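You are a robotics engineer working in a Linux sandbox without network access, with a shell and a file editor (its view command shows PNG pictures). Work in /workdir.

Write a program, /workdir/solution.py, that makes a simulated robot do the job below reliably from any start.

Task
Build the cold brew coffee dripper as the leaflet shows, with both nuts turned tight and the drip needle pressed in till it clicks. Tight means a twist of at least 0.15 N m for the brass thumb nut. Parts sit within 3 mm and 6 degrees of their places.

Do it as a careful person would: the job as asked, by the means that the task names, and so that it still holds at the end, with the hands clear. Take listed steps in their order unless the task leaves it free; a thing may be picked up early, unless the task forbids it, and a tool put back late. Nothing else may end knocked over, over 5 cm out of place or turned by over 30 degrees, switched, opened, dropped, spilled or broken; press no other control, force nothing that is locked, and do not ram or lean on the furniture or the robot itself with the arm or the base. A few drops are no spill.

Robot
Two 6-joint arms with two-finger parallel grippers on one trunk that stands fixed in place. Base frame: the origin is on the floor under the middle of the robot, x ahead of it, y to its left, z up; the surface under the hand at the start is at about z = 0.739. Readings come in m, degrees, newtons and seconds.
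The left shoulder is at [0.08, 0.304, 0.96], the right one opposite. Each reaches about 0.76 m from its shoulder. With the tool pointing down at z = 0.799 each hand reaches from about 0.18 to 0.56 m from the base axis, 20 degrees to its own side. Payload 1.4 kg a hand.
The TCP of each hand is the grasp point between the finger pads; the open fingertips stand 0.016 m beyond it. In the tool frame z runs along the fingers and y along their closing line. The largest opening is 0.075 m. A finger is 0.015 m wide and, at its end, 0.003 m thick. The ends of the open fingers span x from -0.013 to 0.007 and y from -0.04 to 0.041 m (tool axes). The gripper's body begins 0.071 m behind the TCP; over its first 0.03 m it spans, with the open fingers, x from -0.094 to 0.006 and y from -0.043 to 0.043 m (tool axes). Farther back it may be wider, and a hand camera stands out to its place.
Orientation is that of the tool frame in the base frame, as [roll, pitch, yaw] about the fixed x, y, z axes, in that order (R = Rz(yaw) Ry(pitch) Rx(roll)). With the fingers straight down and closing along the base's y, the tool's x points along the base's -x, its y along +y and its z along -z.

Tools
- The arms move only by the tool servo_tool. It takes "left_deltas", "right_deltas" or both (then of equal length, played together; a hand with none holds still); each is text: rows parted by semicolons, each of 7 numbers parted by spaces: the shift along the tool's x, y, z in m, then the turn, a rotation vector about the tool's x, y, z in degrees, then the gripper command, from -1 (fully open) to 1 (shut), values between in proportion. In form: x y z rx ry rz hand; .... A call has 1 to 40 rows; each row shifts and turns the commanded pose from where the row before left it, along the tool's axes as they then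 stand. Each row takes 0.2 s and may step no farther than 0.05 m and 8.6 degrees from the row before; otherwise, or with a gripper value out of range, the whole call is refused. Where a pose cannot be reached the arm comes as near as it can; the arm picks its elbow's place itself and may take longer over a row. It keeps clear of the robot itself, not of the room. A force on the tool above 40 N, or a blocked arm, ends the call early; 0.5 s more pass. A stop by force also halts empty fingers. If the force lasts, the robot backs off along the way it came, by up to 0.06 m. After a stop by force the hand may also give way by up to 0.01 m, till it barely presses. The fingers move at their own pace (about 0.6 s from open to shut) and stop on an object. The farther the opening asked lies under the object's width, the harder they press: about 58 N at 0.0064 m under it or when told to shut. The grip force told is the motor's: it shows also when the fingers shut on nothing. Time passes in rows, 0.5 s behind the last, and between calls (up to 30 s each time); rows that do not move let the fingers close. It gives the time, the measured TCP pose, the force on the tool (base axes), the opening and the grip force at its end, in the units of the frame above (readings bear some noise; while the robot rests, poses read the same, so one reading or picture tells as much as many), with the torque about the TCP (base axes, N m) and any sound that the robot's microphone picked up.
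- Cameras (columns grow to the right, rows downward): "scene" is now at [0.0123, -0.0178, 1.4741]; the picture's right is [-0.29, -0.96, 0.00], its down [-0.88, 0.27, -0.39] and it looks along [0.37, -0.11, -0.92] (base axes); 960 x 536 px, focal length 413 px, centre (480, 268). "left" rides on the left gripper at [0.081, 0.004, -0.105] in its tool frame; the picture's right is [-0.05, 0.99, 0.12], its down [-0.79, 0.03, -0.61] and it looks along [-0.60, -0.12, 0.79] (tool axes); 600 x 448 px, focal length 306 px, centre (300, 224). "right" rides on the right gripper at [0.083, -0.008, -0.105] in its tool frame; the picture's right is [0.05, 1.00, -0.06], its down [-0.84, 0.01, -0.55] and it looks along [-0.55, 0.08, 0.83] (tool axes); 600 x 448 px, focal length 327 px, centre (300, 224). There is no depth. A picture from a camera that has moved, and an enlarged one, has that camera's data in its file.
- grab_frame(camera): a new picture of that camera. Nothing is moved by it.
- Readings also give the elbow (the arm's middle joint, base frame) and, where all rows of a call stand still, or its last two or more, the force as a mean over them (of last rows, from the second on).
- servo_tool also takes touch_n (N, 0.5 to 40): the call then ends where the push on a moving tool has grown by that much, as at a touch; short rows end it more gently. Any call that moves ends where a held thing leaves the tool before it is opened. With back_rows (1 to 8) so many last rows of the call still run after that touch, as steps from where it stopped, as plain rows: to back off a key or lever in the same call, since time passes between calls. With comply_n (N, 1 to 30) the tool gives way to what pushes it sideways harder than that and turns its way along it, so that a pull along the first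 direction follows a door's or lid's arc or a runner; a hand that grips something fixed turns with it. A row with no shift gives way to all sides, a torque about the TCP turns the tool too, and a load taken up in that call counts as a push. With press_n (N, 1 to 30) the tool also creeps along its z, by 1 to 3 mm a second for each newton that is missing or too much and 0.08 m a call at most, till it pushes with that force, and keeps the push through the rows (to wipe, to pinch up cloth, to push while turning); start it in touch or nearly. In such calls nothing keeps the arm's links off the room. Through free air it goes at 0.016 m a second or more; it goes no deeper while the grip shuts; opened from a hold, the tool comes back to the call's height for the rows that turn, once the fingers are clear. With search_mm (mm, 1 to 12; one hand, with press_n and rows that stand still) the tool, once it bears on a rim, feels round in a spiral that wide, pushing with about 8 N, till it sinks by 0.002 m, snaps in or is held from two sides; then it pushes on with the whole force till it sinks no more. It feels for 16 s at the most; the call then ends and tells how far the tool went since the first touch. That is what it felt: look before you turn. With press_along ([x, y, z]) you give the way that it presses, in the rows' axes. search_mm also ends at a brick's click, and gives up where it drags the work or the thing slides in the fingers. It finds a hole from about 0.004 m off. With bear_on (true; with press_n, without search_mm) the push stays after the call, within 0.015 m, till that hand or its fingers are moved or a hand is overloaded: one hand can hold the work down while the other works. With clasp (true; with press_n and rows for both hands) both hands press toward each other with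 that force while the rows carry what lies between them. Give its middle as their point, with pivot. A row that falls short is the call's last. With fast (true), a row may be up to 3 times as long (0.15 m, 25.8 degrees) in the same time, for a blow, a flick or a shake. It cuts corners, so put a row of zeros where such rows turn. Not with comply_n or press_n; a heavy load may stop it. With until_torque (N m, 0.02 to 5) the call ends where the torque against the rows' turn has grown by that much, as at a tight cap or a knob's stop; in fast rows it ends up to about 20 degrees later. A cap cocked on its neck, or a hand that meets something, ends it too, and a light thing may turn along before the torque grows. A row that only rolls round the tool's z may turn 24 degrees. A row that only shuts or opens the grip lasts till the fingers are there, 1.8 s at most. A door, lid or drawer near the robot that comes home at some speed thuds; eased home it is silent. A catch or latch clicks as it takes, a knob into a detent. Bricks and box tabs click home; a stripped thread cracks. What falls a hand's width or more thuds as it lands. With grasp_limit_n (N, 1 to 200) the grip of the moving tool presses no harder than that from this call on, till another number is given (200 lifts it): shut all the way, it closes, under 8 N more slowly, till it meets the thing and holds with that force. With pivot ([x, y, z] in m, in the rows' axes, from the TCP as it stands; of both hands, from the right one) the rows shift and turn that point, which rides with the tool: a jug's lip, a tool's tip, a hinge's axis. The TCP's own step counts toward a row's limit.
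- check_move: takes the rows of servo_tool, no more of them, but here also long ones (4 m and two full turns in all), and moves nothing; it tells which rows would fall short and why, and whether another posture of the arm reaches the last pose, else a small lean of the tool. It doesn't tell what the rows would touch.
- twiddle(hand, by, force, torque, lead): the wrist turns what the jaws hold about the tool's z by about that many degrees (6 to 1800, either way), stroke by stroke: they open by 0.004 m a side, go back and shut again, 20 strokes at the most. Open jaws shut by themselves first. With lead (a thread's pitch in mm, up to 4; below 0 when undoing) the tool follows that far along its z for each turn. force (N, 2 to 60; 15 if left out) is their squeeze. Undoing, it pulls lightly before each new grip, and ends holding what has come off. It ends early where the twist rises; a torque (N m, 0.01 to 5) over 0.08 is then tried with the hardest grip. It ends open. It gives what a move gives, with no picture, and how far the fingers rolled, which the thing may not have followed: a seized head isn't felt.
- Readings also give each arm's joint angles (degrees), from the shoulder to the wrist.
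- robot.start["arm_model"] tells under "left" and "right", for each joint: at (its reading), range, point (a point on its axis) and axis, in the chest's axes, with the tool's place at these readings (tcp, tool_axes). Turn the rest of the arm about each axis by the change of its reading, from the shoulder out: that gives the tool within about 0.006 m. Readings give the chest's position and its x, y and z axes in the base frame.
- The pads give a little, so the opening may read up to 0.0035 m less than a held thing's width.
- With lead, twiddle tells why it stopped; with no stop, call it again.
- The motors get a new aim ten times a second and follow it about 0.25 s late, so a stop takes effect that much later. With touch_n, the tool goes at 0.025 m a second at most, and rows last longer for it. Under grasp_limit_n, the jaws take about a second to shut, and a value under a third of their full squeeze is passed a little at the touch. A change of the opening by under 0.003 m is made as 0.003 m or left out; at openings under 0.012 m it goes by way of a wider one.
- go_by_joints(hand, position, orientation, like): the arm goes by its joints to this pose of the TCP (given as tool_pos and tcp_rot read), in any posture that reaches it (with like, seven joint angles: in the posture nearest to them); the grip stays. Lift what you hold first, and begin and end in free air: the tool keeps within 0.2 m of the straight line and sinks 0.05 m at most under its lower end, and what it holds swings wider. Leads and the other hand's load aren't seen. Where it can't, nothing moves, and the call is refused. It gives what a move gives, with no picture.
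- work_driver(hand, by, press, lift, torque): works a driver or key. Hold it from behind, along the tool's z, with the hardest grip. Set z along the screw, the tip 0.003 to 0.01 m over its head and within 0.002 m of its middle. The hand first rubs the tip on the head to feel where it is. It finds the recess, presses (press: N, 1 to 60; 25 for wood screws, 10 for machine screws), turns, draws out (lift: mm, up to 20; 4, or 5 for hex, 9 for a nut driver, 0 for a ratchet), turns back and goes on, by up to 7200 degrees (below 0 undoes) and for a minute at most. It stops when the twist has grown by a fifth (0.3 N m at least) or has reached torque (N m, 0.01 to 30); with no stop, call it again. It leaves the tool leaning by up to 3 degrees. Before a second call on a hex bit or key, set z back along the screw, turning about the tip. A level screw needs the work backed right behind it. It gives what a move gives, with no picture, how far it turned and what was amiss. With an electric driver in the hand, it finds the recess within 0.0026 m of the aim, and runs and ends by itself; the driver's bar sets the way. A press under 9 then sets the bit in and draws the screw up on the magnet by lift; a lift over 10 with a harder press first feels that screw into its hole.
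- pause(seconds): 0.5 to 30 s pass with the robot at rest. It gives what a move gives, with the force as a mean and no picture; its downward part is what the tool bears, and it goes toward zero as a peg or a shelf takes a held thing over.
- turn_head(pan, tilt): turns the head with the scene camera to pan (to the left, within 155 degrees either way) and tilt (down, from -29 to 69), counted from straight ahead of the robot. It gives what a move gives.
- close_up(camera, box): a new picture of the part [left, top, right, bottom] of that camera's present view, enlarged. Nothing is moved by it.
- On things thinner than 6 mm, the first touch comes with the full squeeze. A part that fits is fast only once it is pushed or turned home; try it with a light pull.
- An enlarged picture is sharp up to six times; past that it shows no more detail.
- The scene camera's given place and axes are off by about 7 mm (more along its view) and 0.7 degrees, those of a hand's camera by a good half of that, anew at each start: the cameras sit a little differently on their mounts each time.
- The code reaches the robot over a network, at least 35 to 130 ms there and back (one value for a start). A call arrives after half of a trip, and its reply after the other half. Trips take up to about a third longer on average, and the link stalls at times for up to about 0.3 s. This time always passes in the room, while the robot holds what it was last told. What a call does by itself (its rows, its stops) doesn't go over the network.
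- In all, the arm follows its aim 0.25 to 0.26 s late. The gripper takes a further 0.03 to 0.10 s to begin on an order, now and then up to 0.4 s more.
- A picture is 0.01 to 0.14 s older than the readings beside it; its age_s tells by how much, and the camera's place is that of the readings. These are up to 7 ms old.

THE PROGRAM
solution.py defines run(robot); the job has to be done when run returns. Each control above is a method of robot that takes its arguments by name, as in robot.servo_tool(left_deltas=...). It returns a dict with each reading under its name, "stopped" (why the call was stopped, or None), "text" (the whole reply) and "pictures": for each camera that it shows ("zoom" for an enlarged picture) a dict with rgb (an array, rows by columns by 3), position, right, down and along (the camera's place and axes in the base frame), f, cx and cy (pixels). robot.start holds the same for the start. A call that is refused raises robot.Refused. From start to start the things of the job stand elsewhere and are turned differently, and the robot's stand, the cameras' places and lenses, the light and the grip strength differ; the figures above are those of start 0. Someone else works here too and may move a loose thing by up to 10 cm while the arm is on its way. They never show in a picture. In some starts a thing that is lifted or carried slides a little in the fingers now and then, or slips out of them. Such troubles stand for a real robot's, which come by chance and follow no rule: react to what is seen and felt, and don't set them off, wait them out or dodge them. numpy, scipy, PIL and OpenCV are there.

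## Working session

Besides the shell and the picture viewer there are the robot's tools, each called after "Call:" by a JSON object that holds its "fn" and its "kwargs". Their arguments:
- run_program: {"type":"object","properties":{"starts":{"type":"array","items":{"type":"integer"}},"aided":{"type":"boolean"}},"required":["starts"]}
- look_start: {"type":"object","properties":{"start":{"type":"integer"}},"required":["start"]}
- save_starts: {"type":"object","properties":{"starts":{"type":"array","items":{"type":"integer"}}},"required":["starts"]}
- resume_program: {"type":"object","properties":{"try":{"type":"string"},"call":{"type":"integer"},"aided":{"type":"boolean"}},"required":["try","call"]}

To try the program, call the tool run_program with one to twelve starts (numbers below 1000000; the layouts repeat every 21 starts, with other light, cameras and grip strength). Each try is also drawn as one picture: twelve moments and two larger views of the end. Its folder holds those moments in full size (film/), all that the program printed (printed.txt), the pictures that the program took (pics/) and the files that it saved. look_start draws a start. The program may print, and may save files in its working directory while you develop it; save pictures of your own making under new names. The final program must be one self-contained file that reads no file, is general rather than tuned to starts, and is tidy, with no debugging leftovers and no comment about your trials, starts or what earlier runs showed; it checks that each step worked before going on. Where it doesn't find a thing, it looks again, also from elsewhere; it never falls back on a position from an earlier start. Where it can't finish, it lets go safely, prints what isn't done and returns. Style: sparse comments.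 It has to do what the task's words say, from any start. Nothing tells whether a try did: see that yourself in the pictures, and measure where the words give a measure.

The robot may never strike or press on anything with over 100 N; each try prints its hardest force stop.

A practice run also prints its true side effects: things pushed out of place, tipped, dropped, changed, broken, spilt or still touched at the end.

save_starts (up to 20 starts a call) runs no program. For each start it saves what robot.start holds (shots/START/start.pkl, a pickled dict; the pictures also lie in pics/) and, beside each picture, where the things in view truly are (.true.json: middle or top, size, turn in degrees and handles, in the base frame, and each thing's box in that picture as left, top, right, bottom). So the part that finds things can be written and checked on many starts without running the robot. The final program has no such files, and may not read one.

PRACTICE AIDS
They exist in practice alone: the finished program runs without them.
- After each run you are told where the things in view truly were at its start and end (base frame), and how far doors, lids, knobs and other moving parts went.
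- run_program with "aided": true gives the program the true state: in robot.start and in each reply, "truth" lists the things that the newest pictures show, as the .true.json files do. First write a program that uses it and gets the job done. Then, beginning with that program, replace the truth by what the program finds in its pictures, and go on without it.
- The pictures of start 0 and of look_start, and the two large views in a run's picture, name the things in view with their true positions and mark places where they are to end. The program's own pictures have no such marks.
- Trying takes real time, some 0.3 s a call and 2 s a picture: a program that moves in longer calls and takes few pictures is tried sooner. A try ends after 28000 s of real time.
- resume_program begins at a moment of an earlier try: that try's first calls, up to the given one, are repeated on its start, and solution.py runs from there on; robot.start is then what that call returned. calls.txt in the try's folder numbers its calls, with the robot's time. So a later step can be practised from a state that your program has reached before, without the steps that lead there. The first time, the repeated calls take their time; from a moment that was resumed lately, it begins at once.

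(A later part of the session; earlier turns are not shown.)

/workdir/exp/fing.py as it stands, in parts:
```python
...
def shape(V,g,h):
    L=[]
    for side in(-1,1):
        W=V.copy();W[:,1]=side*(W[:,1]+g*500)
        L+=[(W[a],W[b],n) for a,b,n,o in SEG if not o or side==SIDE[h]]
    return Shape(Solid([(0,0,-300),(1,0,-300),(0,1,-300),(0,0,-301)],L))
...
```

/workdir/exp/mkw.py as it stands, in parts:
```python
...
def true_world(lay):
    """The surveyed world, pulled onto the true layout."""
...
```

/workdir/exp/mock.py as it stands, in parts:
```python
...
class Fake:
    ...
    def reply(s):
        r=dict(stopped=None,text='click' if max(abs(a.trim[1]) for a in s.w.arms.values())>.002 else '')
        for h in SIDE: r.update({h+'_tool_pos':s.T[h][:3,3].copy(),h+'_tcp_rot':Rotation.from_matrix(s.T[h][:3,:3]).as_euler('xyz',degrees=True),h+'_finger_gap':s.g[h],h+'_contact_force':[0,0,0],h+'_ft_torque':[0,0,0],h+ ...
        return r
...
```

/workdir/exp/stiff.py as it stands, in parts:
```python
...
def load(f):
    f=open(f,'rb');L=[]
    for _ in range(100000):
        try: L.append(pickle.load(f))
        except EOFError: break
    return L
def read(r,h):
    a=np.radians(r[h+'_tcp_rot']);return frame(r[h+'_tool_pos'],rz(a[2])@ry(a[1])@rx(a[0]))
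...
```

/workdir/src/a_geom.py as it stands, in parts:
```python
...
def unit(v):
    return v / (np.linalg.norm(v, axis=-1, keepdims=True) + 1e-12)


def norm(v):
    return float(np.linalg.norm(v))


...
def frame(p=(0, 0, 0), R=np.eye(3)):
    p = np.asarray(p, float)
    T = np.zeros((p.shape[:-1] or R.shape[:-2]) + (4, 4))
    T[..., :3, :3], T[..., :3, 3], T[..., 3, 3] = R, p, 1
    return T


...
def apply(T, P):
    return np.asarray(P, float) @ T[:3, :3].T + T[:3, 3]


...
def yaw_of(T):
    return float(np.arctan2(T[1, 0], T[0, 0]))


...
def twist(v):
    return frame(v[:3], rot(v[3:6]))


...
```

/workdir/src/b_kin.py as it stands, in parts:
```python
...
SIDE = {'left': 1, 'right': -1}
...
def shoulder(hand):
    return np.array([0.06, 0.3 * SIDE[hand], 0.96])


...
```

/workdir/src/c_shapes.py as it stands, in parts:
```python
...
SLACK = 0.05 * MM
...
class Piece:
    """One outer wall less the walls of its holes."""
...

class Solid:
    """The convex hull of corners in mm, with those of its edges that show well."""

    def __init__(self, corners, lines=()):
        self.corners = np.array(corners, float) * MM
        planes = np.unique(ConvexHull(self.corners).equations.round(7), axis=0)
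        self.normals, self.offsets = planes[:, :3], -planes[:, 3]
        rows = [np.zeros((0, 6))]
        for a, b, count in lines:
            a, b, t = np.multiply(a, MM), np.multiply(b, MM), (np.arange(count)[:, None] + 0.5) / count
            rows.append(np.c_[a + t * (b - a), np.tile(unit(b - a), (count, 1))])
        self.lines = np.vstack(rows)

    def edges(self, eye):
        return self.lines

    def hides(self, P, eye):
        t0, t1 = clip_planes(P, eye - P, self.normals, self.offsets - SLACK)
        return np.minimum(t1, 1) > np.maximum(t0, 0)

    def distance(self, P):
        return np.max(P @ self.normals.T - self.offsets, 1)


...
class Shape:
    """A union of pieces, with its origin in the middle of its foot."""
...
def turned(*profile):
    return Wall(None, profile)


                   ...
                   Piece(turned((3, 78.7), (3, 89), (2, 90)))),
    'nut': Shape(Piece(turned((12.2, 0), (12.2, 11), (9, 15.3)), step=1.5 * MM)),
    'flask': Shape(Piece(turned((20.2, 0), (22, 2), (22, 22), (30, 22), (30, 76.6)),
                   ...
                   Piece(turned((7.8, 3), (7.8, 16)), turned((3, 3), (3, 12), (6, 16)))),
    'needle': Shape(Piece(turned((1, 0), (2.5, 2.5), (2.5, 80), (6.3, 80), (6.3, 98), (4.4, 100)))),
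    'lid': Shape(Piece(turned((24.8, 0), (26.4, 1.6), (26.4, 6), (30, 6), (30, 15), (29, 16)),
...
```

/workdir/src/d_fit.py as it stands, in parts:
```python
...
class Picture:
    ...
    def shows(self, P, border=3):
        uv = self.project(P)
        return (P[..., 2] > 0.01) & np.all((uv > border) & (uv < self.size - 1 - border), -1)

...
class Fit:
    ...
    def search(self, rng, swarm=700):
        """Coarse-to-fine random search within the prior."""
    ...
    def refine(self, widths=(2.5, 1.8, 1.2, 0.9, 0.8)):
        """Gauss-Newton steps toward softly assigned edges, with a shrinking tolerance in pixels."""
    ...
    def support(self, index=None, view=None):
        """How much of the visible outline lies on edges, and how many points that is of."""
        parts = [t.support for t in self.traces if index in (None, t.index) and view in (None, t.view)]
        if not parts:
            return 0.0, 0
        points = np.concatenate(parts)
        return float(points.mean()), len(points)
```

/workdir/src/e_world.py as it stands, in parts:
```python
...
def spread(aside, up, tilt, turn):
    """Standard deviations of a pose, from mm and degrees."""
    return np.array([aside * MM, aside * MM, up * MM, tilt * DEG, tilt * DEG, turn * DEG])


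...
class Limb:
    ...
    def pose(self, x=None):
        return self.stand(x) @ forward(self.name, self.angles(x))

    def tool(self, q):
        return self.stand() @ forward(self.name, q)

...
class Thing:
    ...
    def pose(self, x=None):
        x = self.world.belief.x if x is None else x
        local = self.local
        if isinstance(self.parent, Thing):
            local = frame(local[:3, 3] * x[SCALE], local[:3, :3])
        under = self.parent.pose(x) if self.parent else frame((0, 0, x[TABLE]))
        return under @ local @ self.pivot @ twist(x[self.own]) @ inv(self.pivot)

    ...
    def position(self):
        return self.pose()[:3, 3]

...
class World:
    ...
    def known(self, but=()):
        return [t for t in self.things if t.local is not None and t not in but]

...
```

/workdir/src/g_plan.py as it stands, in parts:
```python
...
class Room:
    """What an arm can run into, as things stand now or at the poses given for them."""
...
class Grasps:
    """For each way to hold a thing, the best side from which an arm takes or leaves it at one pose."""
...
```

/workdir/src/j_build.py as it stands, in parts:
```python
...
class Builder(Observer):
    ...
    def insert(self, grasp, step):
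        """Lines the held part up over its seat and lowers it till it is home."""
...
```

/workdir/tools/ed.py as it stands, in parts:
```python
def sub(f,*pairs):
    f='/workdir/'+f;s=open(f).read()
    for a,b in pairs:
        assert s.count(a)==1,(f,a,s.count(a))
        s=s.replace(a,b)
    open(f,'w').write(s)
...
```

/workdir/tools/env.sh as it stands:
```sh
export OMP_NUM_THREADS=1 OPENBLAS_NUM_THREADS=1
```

View /tmp/m.png

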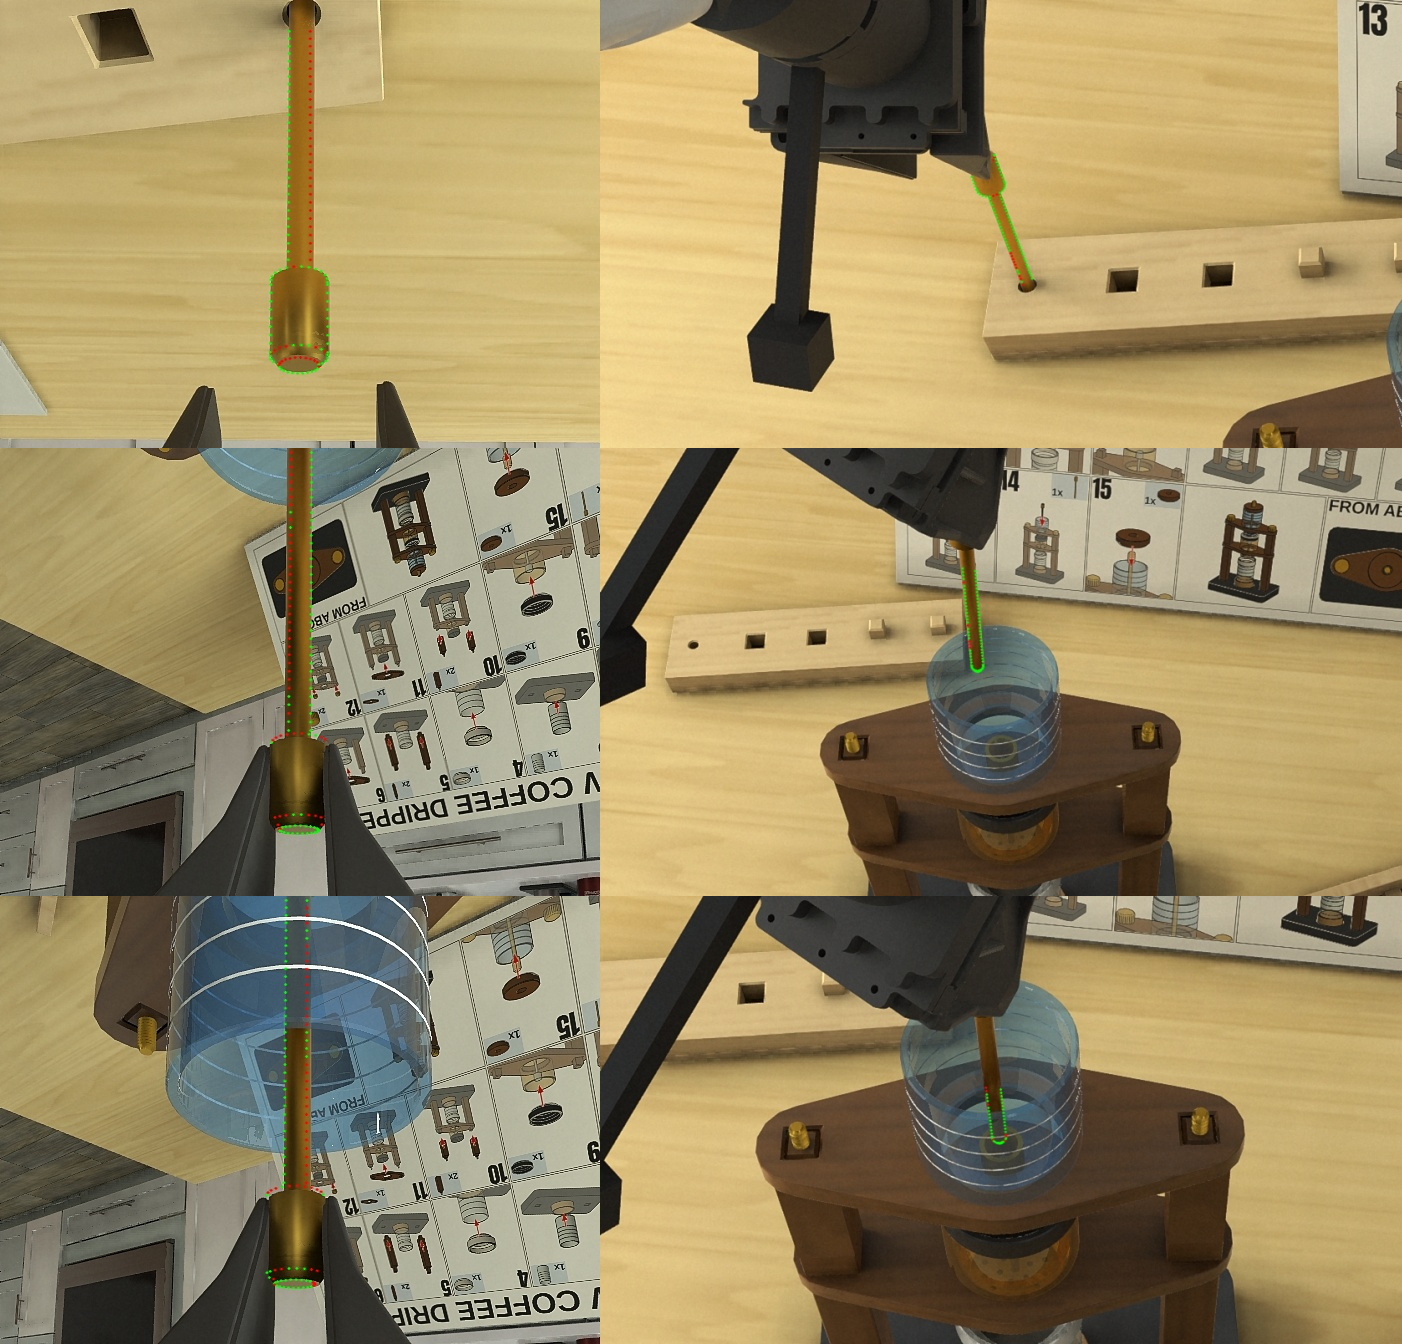

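```bash
cd /workdir && . tools/env.sh && python - <<'E'
import cv2,numpy as np
ims=[cv2.imread('runs/028_start2/ov_%03d.jpg'%k) for k in (18,)]
w=max(i.shape[1] for i in ims)
cv2.imwrite('/tmp/m.png',np.vstack([np.pad(i,((0,0),(0,w-i.shape[1]),(0,0))) for i in ims]))
import sys;sys.path.insert(0,'exp')
from stiff import *
L=load('runs/028_start2/log.pkl')
for n,name,kw,d in L:
    if 379<=n<=391 and 'left_tool_pos' in d: print(n,d['left_tool_pos'],d['left_tcp_rot'],d.get('left_mean force'),d['left_ft_torque'],d['left_finger_gap'],d.get('heard'),(apply(read(d,'left'),(0,0,.01))*1000).round(1))
import glob
for f in sorted(glob.glob('runs/0*/log.pkl')):
    try: L=load(f)
    except Exception: continue
    g=[max(d.get(h+'_grip_force',0) for _,_,_,d in L) for h in SIDE]
    if max(g)>20: print(f,g)
E
```

```text
379 [0.3585, 0.056, 1.0724] [-177.7, 38.6, 145.9] None [0.03, 0.08, 0.02] 0.012 None [ 363.4   52.2 1064.6]
380 [0.3586, 0.0559, 1.0659] [-177.7, 38.6, 145.8] None [0.04, 0.11, 0.06] 0.012 None [ 363.5   52.1 1058.1]
381 [0.3623, 0.0554, 1.0654] [-178.5, 39.9, 145.3] None [0.1, 0.1, 0.02] 0.012 None [ 367.4   51.5 1057.7]
382 [0.3612, 0.056, 1.0649] [-178.5, 39.5, 145.2] [-1.56, 1.11, 1.83] [-0.01, 0.03, -0.01] 0.0122 None [ 366.3   52.2 1057.2]
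383 [0.3586, 0.0568, 1.0636] [-178.1, 39.0, 145.5] [-1.37, 0.68, 6.64] [0.03, 0.0, 0.01] 0.012 None [ 363.6   53.  1055.8]
384 [0.3578, 0.0578, 1.0627] [-178.0, 38.6, 145.6] [0.59, -1.42, 12.6] [-0.05, 0.05, -0.01] 0.012 None [ 362.7   54.  1054.9]
385 [0.3567, 0.0585, 1.0608] [-178.2, 38.2, 145.5] [0.8, -1.06, 15.08] [0.02, 0.03, 0.02] 0.0121 snap [ 361.6   54.7 1052.9]
386 [0.3566, 0.0589, 1.0602] [-178.3, 38.0, 145.4] [0.82, -1.32, 16.82] [-0.07, 0.13, -0.01] 0.012 None [ 361.5   55.2 1052.3]
387 [0.3563, 0.0598, 1.0581] [-178.5, 37.6, 145.4] [-0.28, -1.72, 17.33] [-0.24, -0.05, 0.01] 0.0122 None [ 361.2   56.1 1050.2]
388 [0.356, 0.0603, 1.056] [-178.6, 37.2, 145.4] [1.84, -2.61, 19.45] [-0.32, -0.15, 0.04] 0.012 None [ 360.8   56.7 1048. ]
389 [0.3556, 0.0601, 1.0537] [-178.7, 36.6, 145.1] [1.59, -3.1, 19.4] [-0.36, -0.16, 0.07] 0.012 None [ 360.4   56.5 1045.7]
390 [0.375, 0.0489, 1.0717] [-179.8, 43.4, 144.8] [-0.05, -0.47, -1.67] [0.01, 0.15, 0.01] 0.012 None [ 380.6   44.9 1064.4]
391 [0.3753, 0.0468, 1.0921] [-179.3, 44.2, 144.6] None [0.01, 0.16, -0.03] 0.012 None [ 380.9   42.7 1084.9]
runs/007_start0/log.pkl [26.7, 26.4]
runs/008_start0/log.pkl [44.9, 45.1]
runs/009_start0/log.pkl [0.3, 58.7]
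runs/014_start0/log.pkl [22.5, 23.6]
runs/014_start2/log.pkl [0.2, 25.2]
runs/020_start0/log.pkl [58.8, 58.8]
runs/020_start2/log.pkl [51.6, 51.7]
runs/021_start2/log.pkl [0.2, 51.7]
runs/022_start0/log.pkl [44.4, 42.0]
runs/022_start2/log.pkl [39.9, 36.2]
runs/023_start2/log.pkl [0.2, 51.4]
runs/024_start2/log.pkl [0.2, 51.5]
runs/027_start2/log.pkl [0.2, 51.2]
runs/028_start2/log.pkl [53.7, 51.5]
```

View /tmp/m.png

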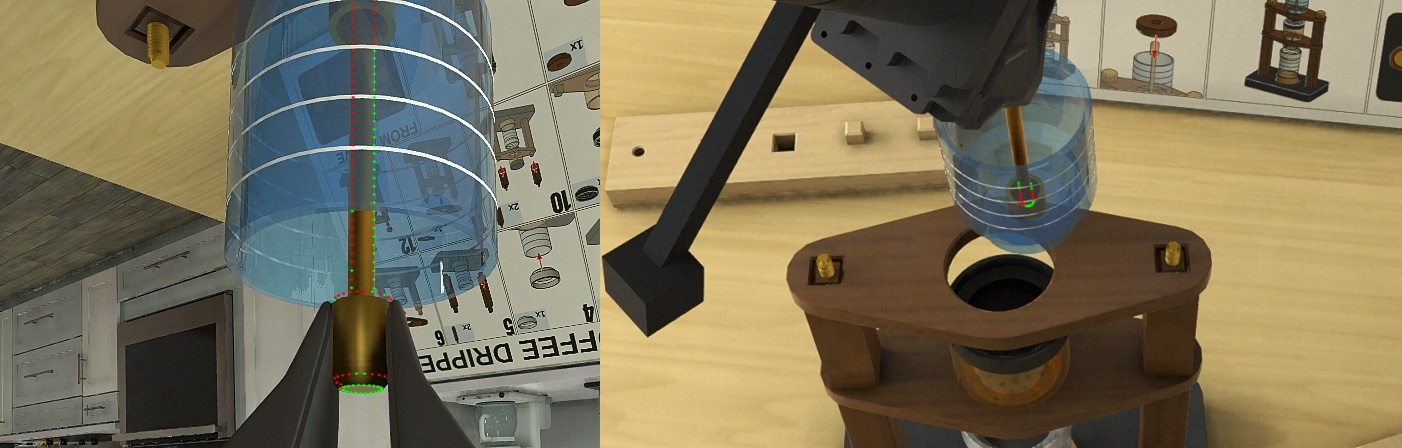

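```bash
cd /workdir
. tools/env.sh && cat tools/ed.py exp/mkw.py exp/feas.py && python - <<'E'
import sys;sys.path.insert(0,'exp')
from stiff import *
L=load('runs/027_start2/log.pkl');t=0;r=0
for n,name,kw,d in L:
    if 361<=n<=366 or 392<=n<=398: print(n,name,round(d['time_s']-t,1),round(d['real']-r,1),kw.get('right_deltas','').count(';')+1,{k:v for k,v in kw.items() if 'deltas' not in k})
    t=d.get('time_s',t);r=d['real']
print([ (n,d['heard']) for n,_,_,d in load('runs/028_start2/log.pkl') if 'heard' in d])
E
```

```text
def sub(f,*pairs):
    f='/workdir/'+f;s=open(f).read()
    for a,b in pairs:
        assert s.count(a)==1,(f,a,s.count(a))
        s=s.replace(a,b)
    open(f,'w').write(s)
def cut(f,a,b,new):
    """replace from marker a up to (not including) marker b; b=None -> end"""
    f='/workdir/'+f;s=open(f).read();assert s.count(a)==1,(f,a,s.count(a));i=s.index(a);j=len(s) if b is None else s.index(b,i+1)
    open(f,'w').write(s[:i]+new+s[j:])
import sys; sys.path[:0]=['/workdir/exp','/workdir/tools','/workdir/src']
import pickle
from f_find import *
from col import K,L
def true_world(lay):
    """The surveyed world, pulled onto the true layout."""
    w=pickle.load(open(f'/workdir/tools/world_{lay}.pkl','rb'));T=[t for t in L[lay] if t['name'] in K]
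    pairs=[];used=[]
    for t in T:
        c=[x for x in w.all(K[t['name']]) if x not in used]
        x=min(c,key=lambda x:9 if x.local is None else norm(x.middle[:2]-np.array(t['centre'][:2])));used.append(x);pairs.append((x,t))
    ok=[(x,t) for x,t in pairs if x.local is not None and x.kind not in('long','short')]
    A=np.linalg.lstsq(np.array([[*x.middle[:2],1] for x,t in ok]),np.array([t['centre'][:2] for x,t in ok]),rcond=None)[0]
    b=[t for t in T if 'base' in t['name']][0];old={x:raised(x.pose(),-w.table) for x in w.known()}
    w.belief.x[:]=0;w.belief.x[SCALE]=b['size'][0]/.2;w.belief.x[TABLE]=b['foot_top_z'][0]
    for x,P in old.items():
        P[:2,3]=np.r_[P[:2,3],1]@A;x.lay(raised(P,w.table),np.zeros(6))
    for x,t in pairs:
        if x.local is None: x.lay(frame((*t['centre'][:2],w.table)),np.zeros(6))
    return w
if __name__=='__main__':
    for lay in range(21):
        w=true_world(lay);b=w.one('base');r=w.one('rack')
        print(lay,'s %.2f'%w.scale,'base',(b.position[:2]*1000).round(),round(wrap(yaw_of(b.pose()),np.pi)/DEG),'rack',(r.position[:2]*1000).round(),round(wrap(yaw_of(r.pose()),np.pi)/DEG),
          'shelves',[(*(t.position[:2]*1000).round().astype(int).tolist(),round(wrap(yaw_of(t.pose()),np.pi)/DEG),round(tilt_of(t.pose())/DEG)) for t in w.all('shelf')],
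          'far',[(t.kind,round(d*1000)) for t in w.known() if t.kind not in FITTINGS and (d:=min(norm((t.position-shoulder(h))[:2]) for h in SIDE))>.6 or (t.kind not in FITTINGS and d<.2)])
import sys; sys.path[:0]=['/workdir/exp','/workdir/tools','/workdir/src']
from mkw import *
from g_plan import *
import time
def seat(w,B,st): return B@frame(np.array([st.x,0,st.z])*MM*w.scale)
def rise_of(t): return {'long':.022,'needle':.024}.get(t.kind,.012)
def lean_of(g): return np.arccos(-g.tool[2,2])/DEG
def check(lay,B=None,v=False):
    w=true_world(lay);B=w.one('base').pose() if B is None else raised(B,w.table);poses={w.one('base'):B};out=[]
    for st in STEPS:
        best=(np.inf,);anyp=anyq=np.inf
        for arm in w.arms.values():
            c=[t for t in w.all(st.kind) if t not in poses]
            G=Grasps(Room(w,arm,c[:1],poses,True),c[0],seat(w,B,st),(st.entry*w.scale+8)*MM,False);anyq=min(anyq,G.cost.min())
            for t in c:
                P=Grasps(Room(w,arm,[t],poses,True),t,t.pose(),rise_of(t),True);anyp=min(anyp,P.cost.min())
                k=np.argmin(P.cost+G.cost)
                if P.cost[k]+G.cost[k]<best[0]: best=(P.cost[k]+G.cost[k],t,P.best[k],G.best[k])
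        t=best[1] if len(best)>1 else c[0]
        poses[t]=seat(w,B,st)
        if v and len(best)>1:
            a,b=best[2:];print('%7s %.1f %5s lean %2.0f'%(st.kind,best[0],a.arm.name,lean_of(b)),(inverse(a.arm.name,a.tool)/DEG).round(),(inverse(a.arm.name,raised(b.tool,b.rise))/DEG).round(),((b.clear-b.tool)[:3,3]*1000).round())
        if best[0]>7: out.append('%s:%.0f(p%.0f g%.0f)'%(st.kind,best[0],anyp,anyq))
    return '%d '%lay+' '.join(out)
if __name__=='__main__':
    from multiprocessing import Pool
    t0=time.time()
    with Pool(2) as P:
        for r in P.imap(check,range(21)): print(r)
    print(time.time()-t0)
361 servo_tool 3.3 16.6 12 {'fast': True, 'until_torque': 0.1}
362 servo_tool 3.2 4.4 12 {'fast': True}
363 servo_tool 5.0 24.5 12 {'fast': True, 'until_torque': 0.1}
364 servo_tool 3.2 5.4 12 {'fast': True}
365 servo_tool 5.4 26.5 12 {'fast': True, 'until_torque': 0.1}
366 servo_tool 3.1 5.1 12 {'fast': True}
392 servo_tool 6.2 36.8 12 {'fast': True, 'until_torque': 0.1}
393 servo_tool 3.2 10.7 12 {'fast': True}
394 servo_tool 4.3 27.3 12 {'fast': True, 'until_torque': 0.1}
395 go_by_joints 0.8 4.1 1 {'hand': 'right', 'position': [0.3493, -0.0081, 1.0142], 'orientation': [171.8, 32.5, 166.5], 'like': [50.2, 14.3, 0.0, 83.0, 59.2, 114.4, 56.2]}
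396 servo_tool 1.3 6.2 1 {'grasp_limit_n': 30}
397 servo_tool 0.9 4.4 2 {}
398 servo_tool 1.0 5.2 2 {}
[(385, 'snap')]
```

```bash
cd /workdir && . tools/env.sh && python - <<'E'
import cv2,numpy as np
ims=[cv2.resize(cv2.imread(f'shots/{k}/pics/000_scene.png')[0:330,60:760],None,fx=1.4,fy=1.4) for k in (1,16)]
cv2.imwrite('/tmp/m.png',np.vstack(ims))
import sys; sys.path[:0]=['/workdir/exp','/workdir/tools','/workdir/src']
from mkw import *
from g_plan import *
np.set_printoptions(precision=3,suppress=True,linewidth=200)
for lay,kind in ((1,'funnel'),(16,'cup')):
    w=true_world(lay);t=w.one(kind);print(lay,kind,t.position,'s',w.scale,'rack',w.one('rack').position,yaw_of(w.one('rack').pose())/DEG)
    near=[x for x in w.known([t]) if norm(x.position-t.position)<.25]
    print([(x.kind,x.position[:2].round(3).tolist()) for x in near])
    for arm in w.arms.values():
        def c(but):
            g=Grasps(Room(w,arm,[t]+but,alone=True),t,t.pose(),.016,True);k=g.cost.argmin();return '%.1f@%.0f'%(g.cost[k],np.arccos(-g.best[k].tool[2,2])/DEG)
        print(arm.name,norm((t.position-shoulder(arm.name))[:2]),'all gone',c(near),'parts gone',c([x for x in near if x.kind not in FITTINGS]),[(x.kind,c([x])) for x in near])
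E
```

```text
1 funnel [0.712 0.317 0.739] s 1.0799999999999998 rack [0.595 0.345 0.739] -72.31746566468736
[('long', [0.598, 0.345]), ('long', [0.582, 0.393]), ('dish', [0.468, 0.352]), ('short', [0.613, 0.298]), ('short', [0.629, 0.251]), ('flask', [0.687, 0.524]), ('needle', [0.57, 0.443]), ('rack', [0.595, 0.345])]
left 0.6519487388240165 all gone 1.1@43 parts gone 1.2@43 [('long', '5.2@43'), ('long', 'inf@0'), ('dish', 'inf@0'), ('short', '2.4@43'), ('short', '5.7@43'), ('flask', 'inf@0'), ('needle', 'inf@0'), ('rack', 'inf@0')]
right 0.8972689783506173 all gone inf@0 parts gone inf@0 [('long', 'inf@0'), ('long', 'inf@0'), ('dish', 'inf@0'), ('short', 'inf@0'), ('short', 'inf@0'), ('flask', 'inf@0'), ('needle', 'inf@0'), ('rack', 'inf@0')]
16 cup [0.781 0.274 0.735] s 1.0199999999999998 rack [0.608 0.182 0.735] -76.84831378459938
[('long', [0.6, 0.229]), ('long', [0.611, 0.183]), ('short', [0.621, 0.137]), ('short', [0.631, 0.092]), ('needle', [0.598, 0.278]), ('rack', [0.608, 0.182])]
left 0.7213904746748631 all gone inf@0 parts gone inf@0 [('long', 'inf@0'), ('long', 'inf@0'), ('short', 'inf@0'), ('short', 'inf@0'), ('needle', 'inf@0'), ('rack', 'inf@0')]
right 0.9216463087854717 all gone inf@0 parts gone inf@0 [('long', 'inf@0'), ('long', 'inf@0'), ('short', 'inf@0'), ('short', 'inf@0'), ('needle', 'inf@0'), ('rack', 'inf@0')]
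```

View /tmp/m.png

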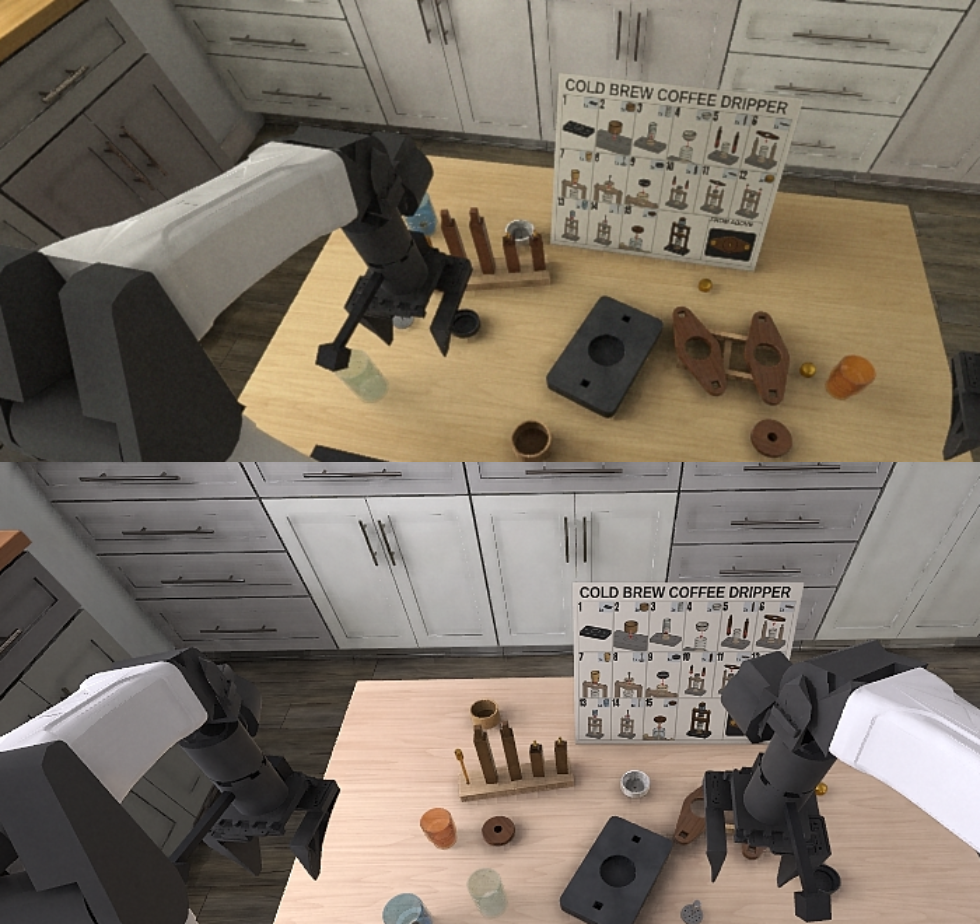

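```bash
cd /workdir && . tools/env.sh && grep 'sight' runs/027_start2/say.txt | grep nut | cut -c1-120; ls runs/027_start2/pics | tr '\n' ' ' | sed 's/[0-9a-z_]*.json //g'; python - <<'E'
import cv2,numpy as np,re
ks=[int(re.search(r'#(\d+)',l).group(1)) for l in open('runs/027_start2/say.txt') if re.search(r'#\d+ nut',l)]
ims=[cv2.imread('runs/027_start2/ov_%03d.jpg'%k)[:,:600] for k in (ks[0],ks[3],ks[4],ks[-2])]
cv2.imwrite('/tmp/m.png',np.vstack([np.hstack(ims[:2]),np.hstack(ims[2:])]))
E
```

```text
336/466/10     sight#1 nut 0.75 0.49/114 0.68/83 z2 2 d [-1.29 0.86 -0.91]
344/480/29     sight#3 nut 0.78 0.55/96 0.76/36 z2 1 d [0.5 0.27 -0.29]
348/483/37     sight#5 nut 0.74 0.73 0.51/91 0.73/38 z2 2 d [-0.07 0.07 -0.1 ]
351/486/43     sight#7 nut 0.74 0.52/91 0.72/37 z2 1 d [-0.08 0.01 0.01]
356/492/59     sight#9 nut 0.73 0.75 0.53/113 0.72/58 z2 2 d [-0.59 -0.08 0.75]
359/497/65     sight#11 nut 0.75 0.55/112 0.62/70 z2 2 d [0.05 0.07 0.47]
387/601/452     sight#13 nut 0.72 0.68 0.53/112 0.62/48 z2 4 d [1.04 0.43 0.15]
418/652/714     sight#18 nut 0.61 0.64 0.65 0.56/112 z2 1 d [-2.48 0.32 0.37]
423/659/723     sight#20 nut 0.64 0.61 0.47/112 0.58/33 z2 2 d [0.47 0.98 -0.24]
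372_zoom.png 376_zoom.png 377_zoom.png 384_zoom.png 385_zoom.png 389_zoom.png 390_zoom.png 392_zoom.png 393_zoom.png 397_zoom.png 398_zoom.png 400_zoom.png 401_zoom.png 431_zoom.png 432_zoom.png 453_zoom.png 454_zoom.png 457_zoom.png 458_zoom.png 461_zoom.png 462_zoom.png 465_zoom.png 466_zoom.png 467_zoom.png 469_zoom.png 470_zoom.png 
```

View /tmp/m.png

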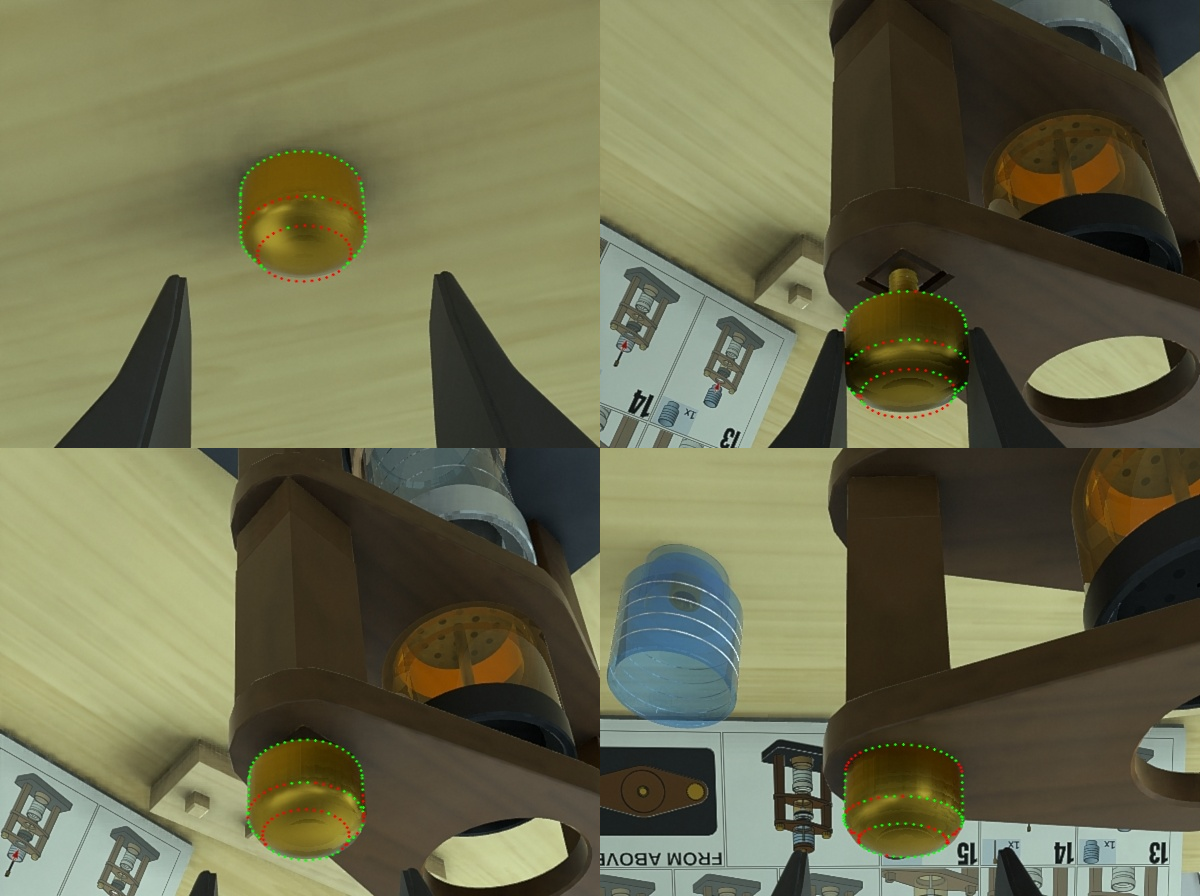

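```bash
cd /workdir && . tools/env.sh && python - <<'E'
import sys;sys.path.insert(0,'tools')
from ed import *
sub('src/c_shapes.py',
('''class Solid:
''','''class Domed(Piece):
    """A cylinder with a rounded top, of which only the contour shows."""

    def __init__(self, radius, side, height):
        super().__init__(turned((radius, 0), (radius, side), (0.7 * radius, height)), step=1.5 * MM)
        self.centre, self.axes = UP * side * MM, np.array([radius, radius, height - side]) * MM

    def edges(self, eye):
        edges, to_eye = super().edges(eye), (eye - self.centre) / self.axes
        across = unit(np.cross(to_eye, UP))
        axes, a = np.array([across, np.cross(across, unit(to_eye))]), np.linspace(0.1, np.pi - 0.1, 22)
        contour = to_eye / (to_eye @ to_eye) + np.c_[np.cos(a), np.sin(a)] @ axes
        along = unit(np.c_[-np.sin(a), np.cos(a)] @ axes * self.axes)
        return np.vstack([edges[edges[:, 2] < self.centre[2] - SLACK], np.c_[self.centre + contour * self.axes, along]])

    def hides(self, P, eye):
        return super().hides(P, eye) & ((P[:, 2] < self.centre[2]) | (np.linalg.norm((P - self.centre) / self.axes, axis=1) > 1.1))


class Solid:
'''),
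("Shape(Piece(turned((12.2, 0), (12.2, 11), (9, 15.3)), step=1.5 * MM))","Shape(Domed(12.2, 10, 16))"),
("turned((1, 0), (2.5, 2.5), (2.5, 80), (6.3, 80), (6.3, 98), (4.4, 100))","turned((1.5, 0), (3, 2), (3, 80.5), (6.3, 80.5), (6.3, 98), (4.4, 100))"))
E
cat > exp/nutfit.py <<'E'
import sys; sys.path.insert(0,'/workdir/src')
from f_find import *
import json
np.set_printoptions(precision=2,suppress=True,linewidth=200)
def pic(n):
    d=json.load(open(f'/workdir/runs/027_start2/pics/{n}_zoom.json'));d['rgb']=cv2.imread(f'/workdir/runs/027_start2/pics/{n}_zoom.png')[...,::-1].copy();return Picture(d)
ims=[]
for side,top in ((10,16),(11,16),(9,16),(10,15),(11,15.3),(12,16)):
  sh=Shape(Domed(12.2,side,top));out=[]
  for n,(u,v),wd in ((372,(303,212),126),(392,(305,800),116),(465,(303,800),118)):
    p=pic(n);k=p.size[1]/448;v%=448
    ray=p.ray(np.array([u*k,v*k]));P=ray*p.f*.0244/(wd*k)
    T=frame(P,p.told[:3,:3].T)
    model=lambda z:np.array([[T@twist(z*spread(3,3,4,0))@frame((0,0,-.008))]])
    f=max((Fit([(p,[])],[sh],model,6).search(np.random.default_rng(s)).refine().refine() for s in range(3)),key=Fit.support);out.append('%.2f/%d %s'%(*f.support(),f.x[3:5]*4))
    if (side,top)==(10,16):
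        im=p.rgb.copy()
        for tr in f.traces:
            for q,s in zip(tr.uv,tr.support): cv2.circle(im,tuple((q*8).round().astype(int).tolist()),6,(0,255,0) if s>.4 else (255,0,0),-1,cv2.LINE_AA,3)
        ims.append(cv2.resize(im[int((v-85)*k):int((v+85)*k),int((u-85)*k):int((u+85)*k)],(400,400))[...,::-1])
  print(side,top,out)
cv2.imwrite('/tmp/m.png',np.hstack(ims))
E
timeout 200 python exp/nutfit.py
```

```text
10 16 ['0.27/58 [ 1.56 -0.14]', '0.83/57 [ 7.47 -3.72]', '0.87/58 [ 5.09 -3.57]']
11 16 ['0.27/60 [ 1.34 -0.03]', '0.86/59 [ 6.85 -3.01]', '0.83/60 [ 5.42 -2.45]']
9 16 ['0.29/58 [1.35 0.59]', '0.74/57 [ 9.25 -4.55]', '0.86/58 [ 4.81 -4.48]']
10 15 ['0.27/58 [0.69 0.6 ]', '0.79/57 [ 9.73 -5.39]', '0.90/58 [ 4.96 -5.7 ]']
11 15.3 ['0.27/60 [ 1.34 -0.05]', '0.84/59 [ 8.   -4.19]', '0.83/60 [ 5.35 -3.72]']
12 16 ['0.29/62 [-0.66 -0.84]', '0.83/61 [ 5.83 -2.34]', '0.75/62 [ 4.79 -1.57]']
```

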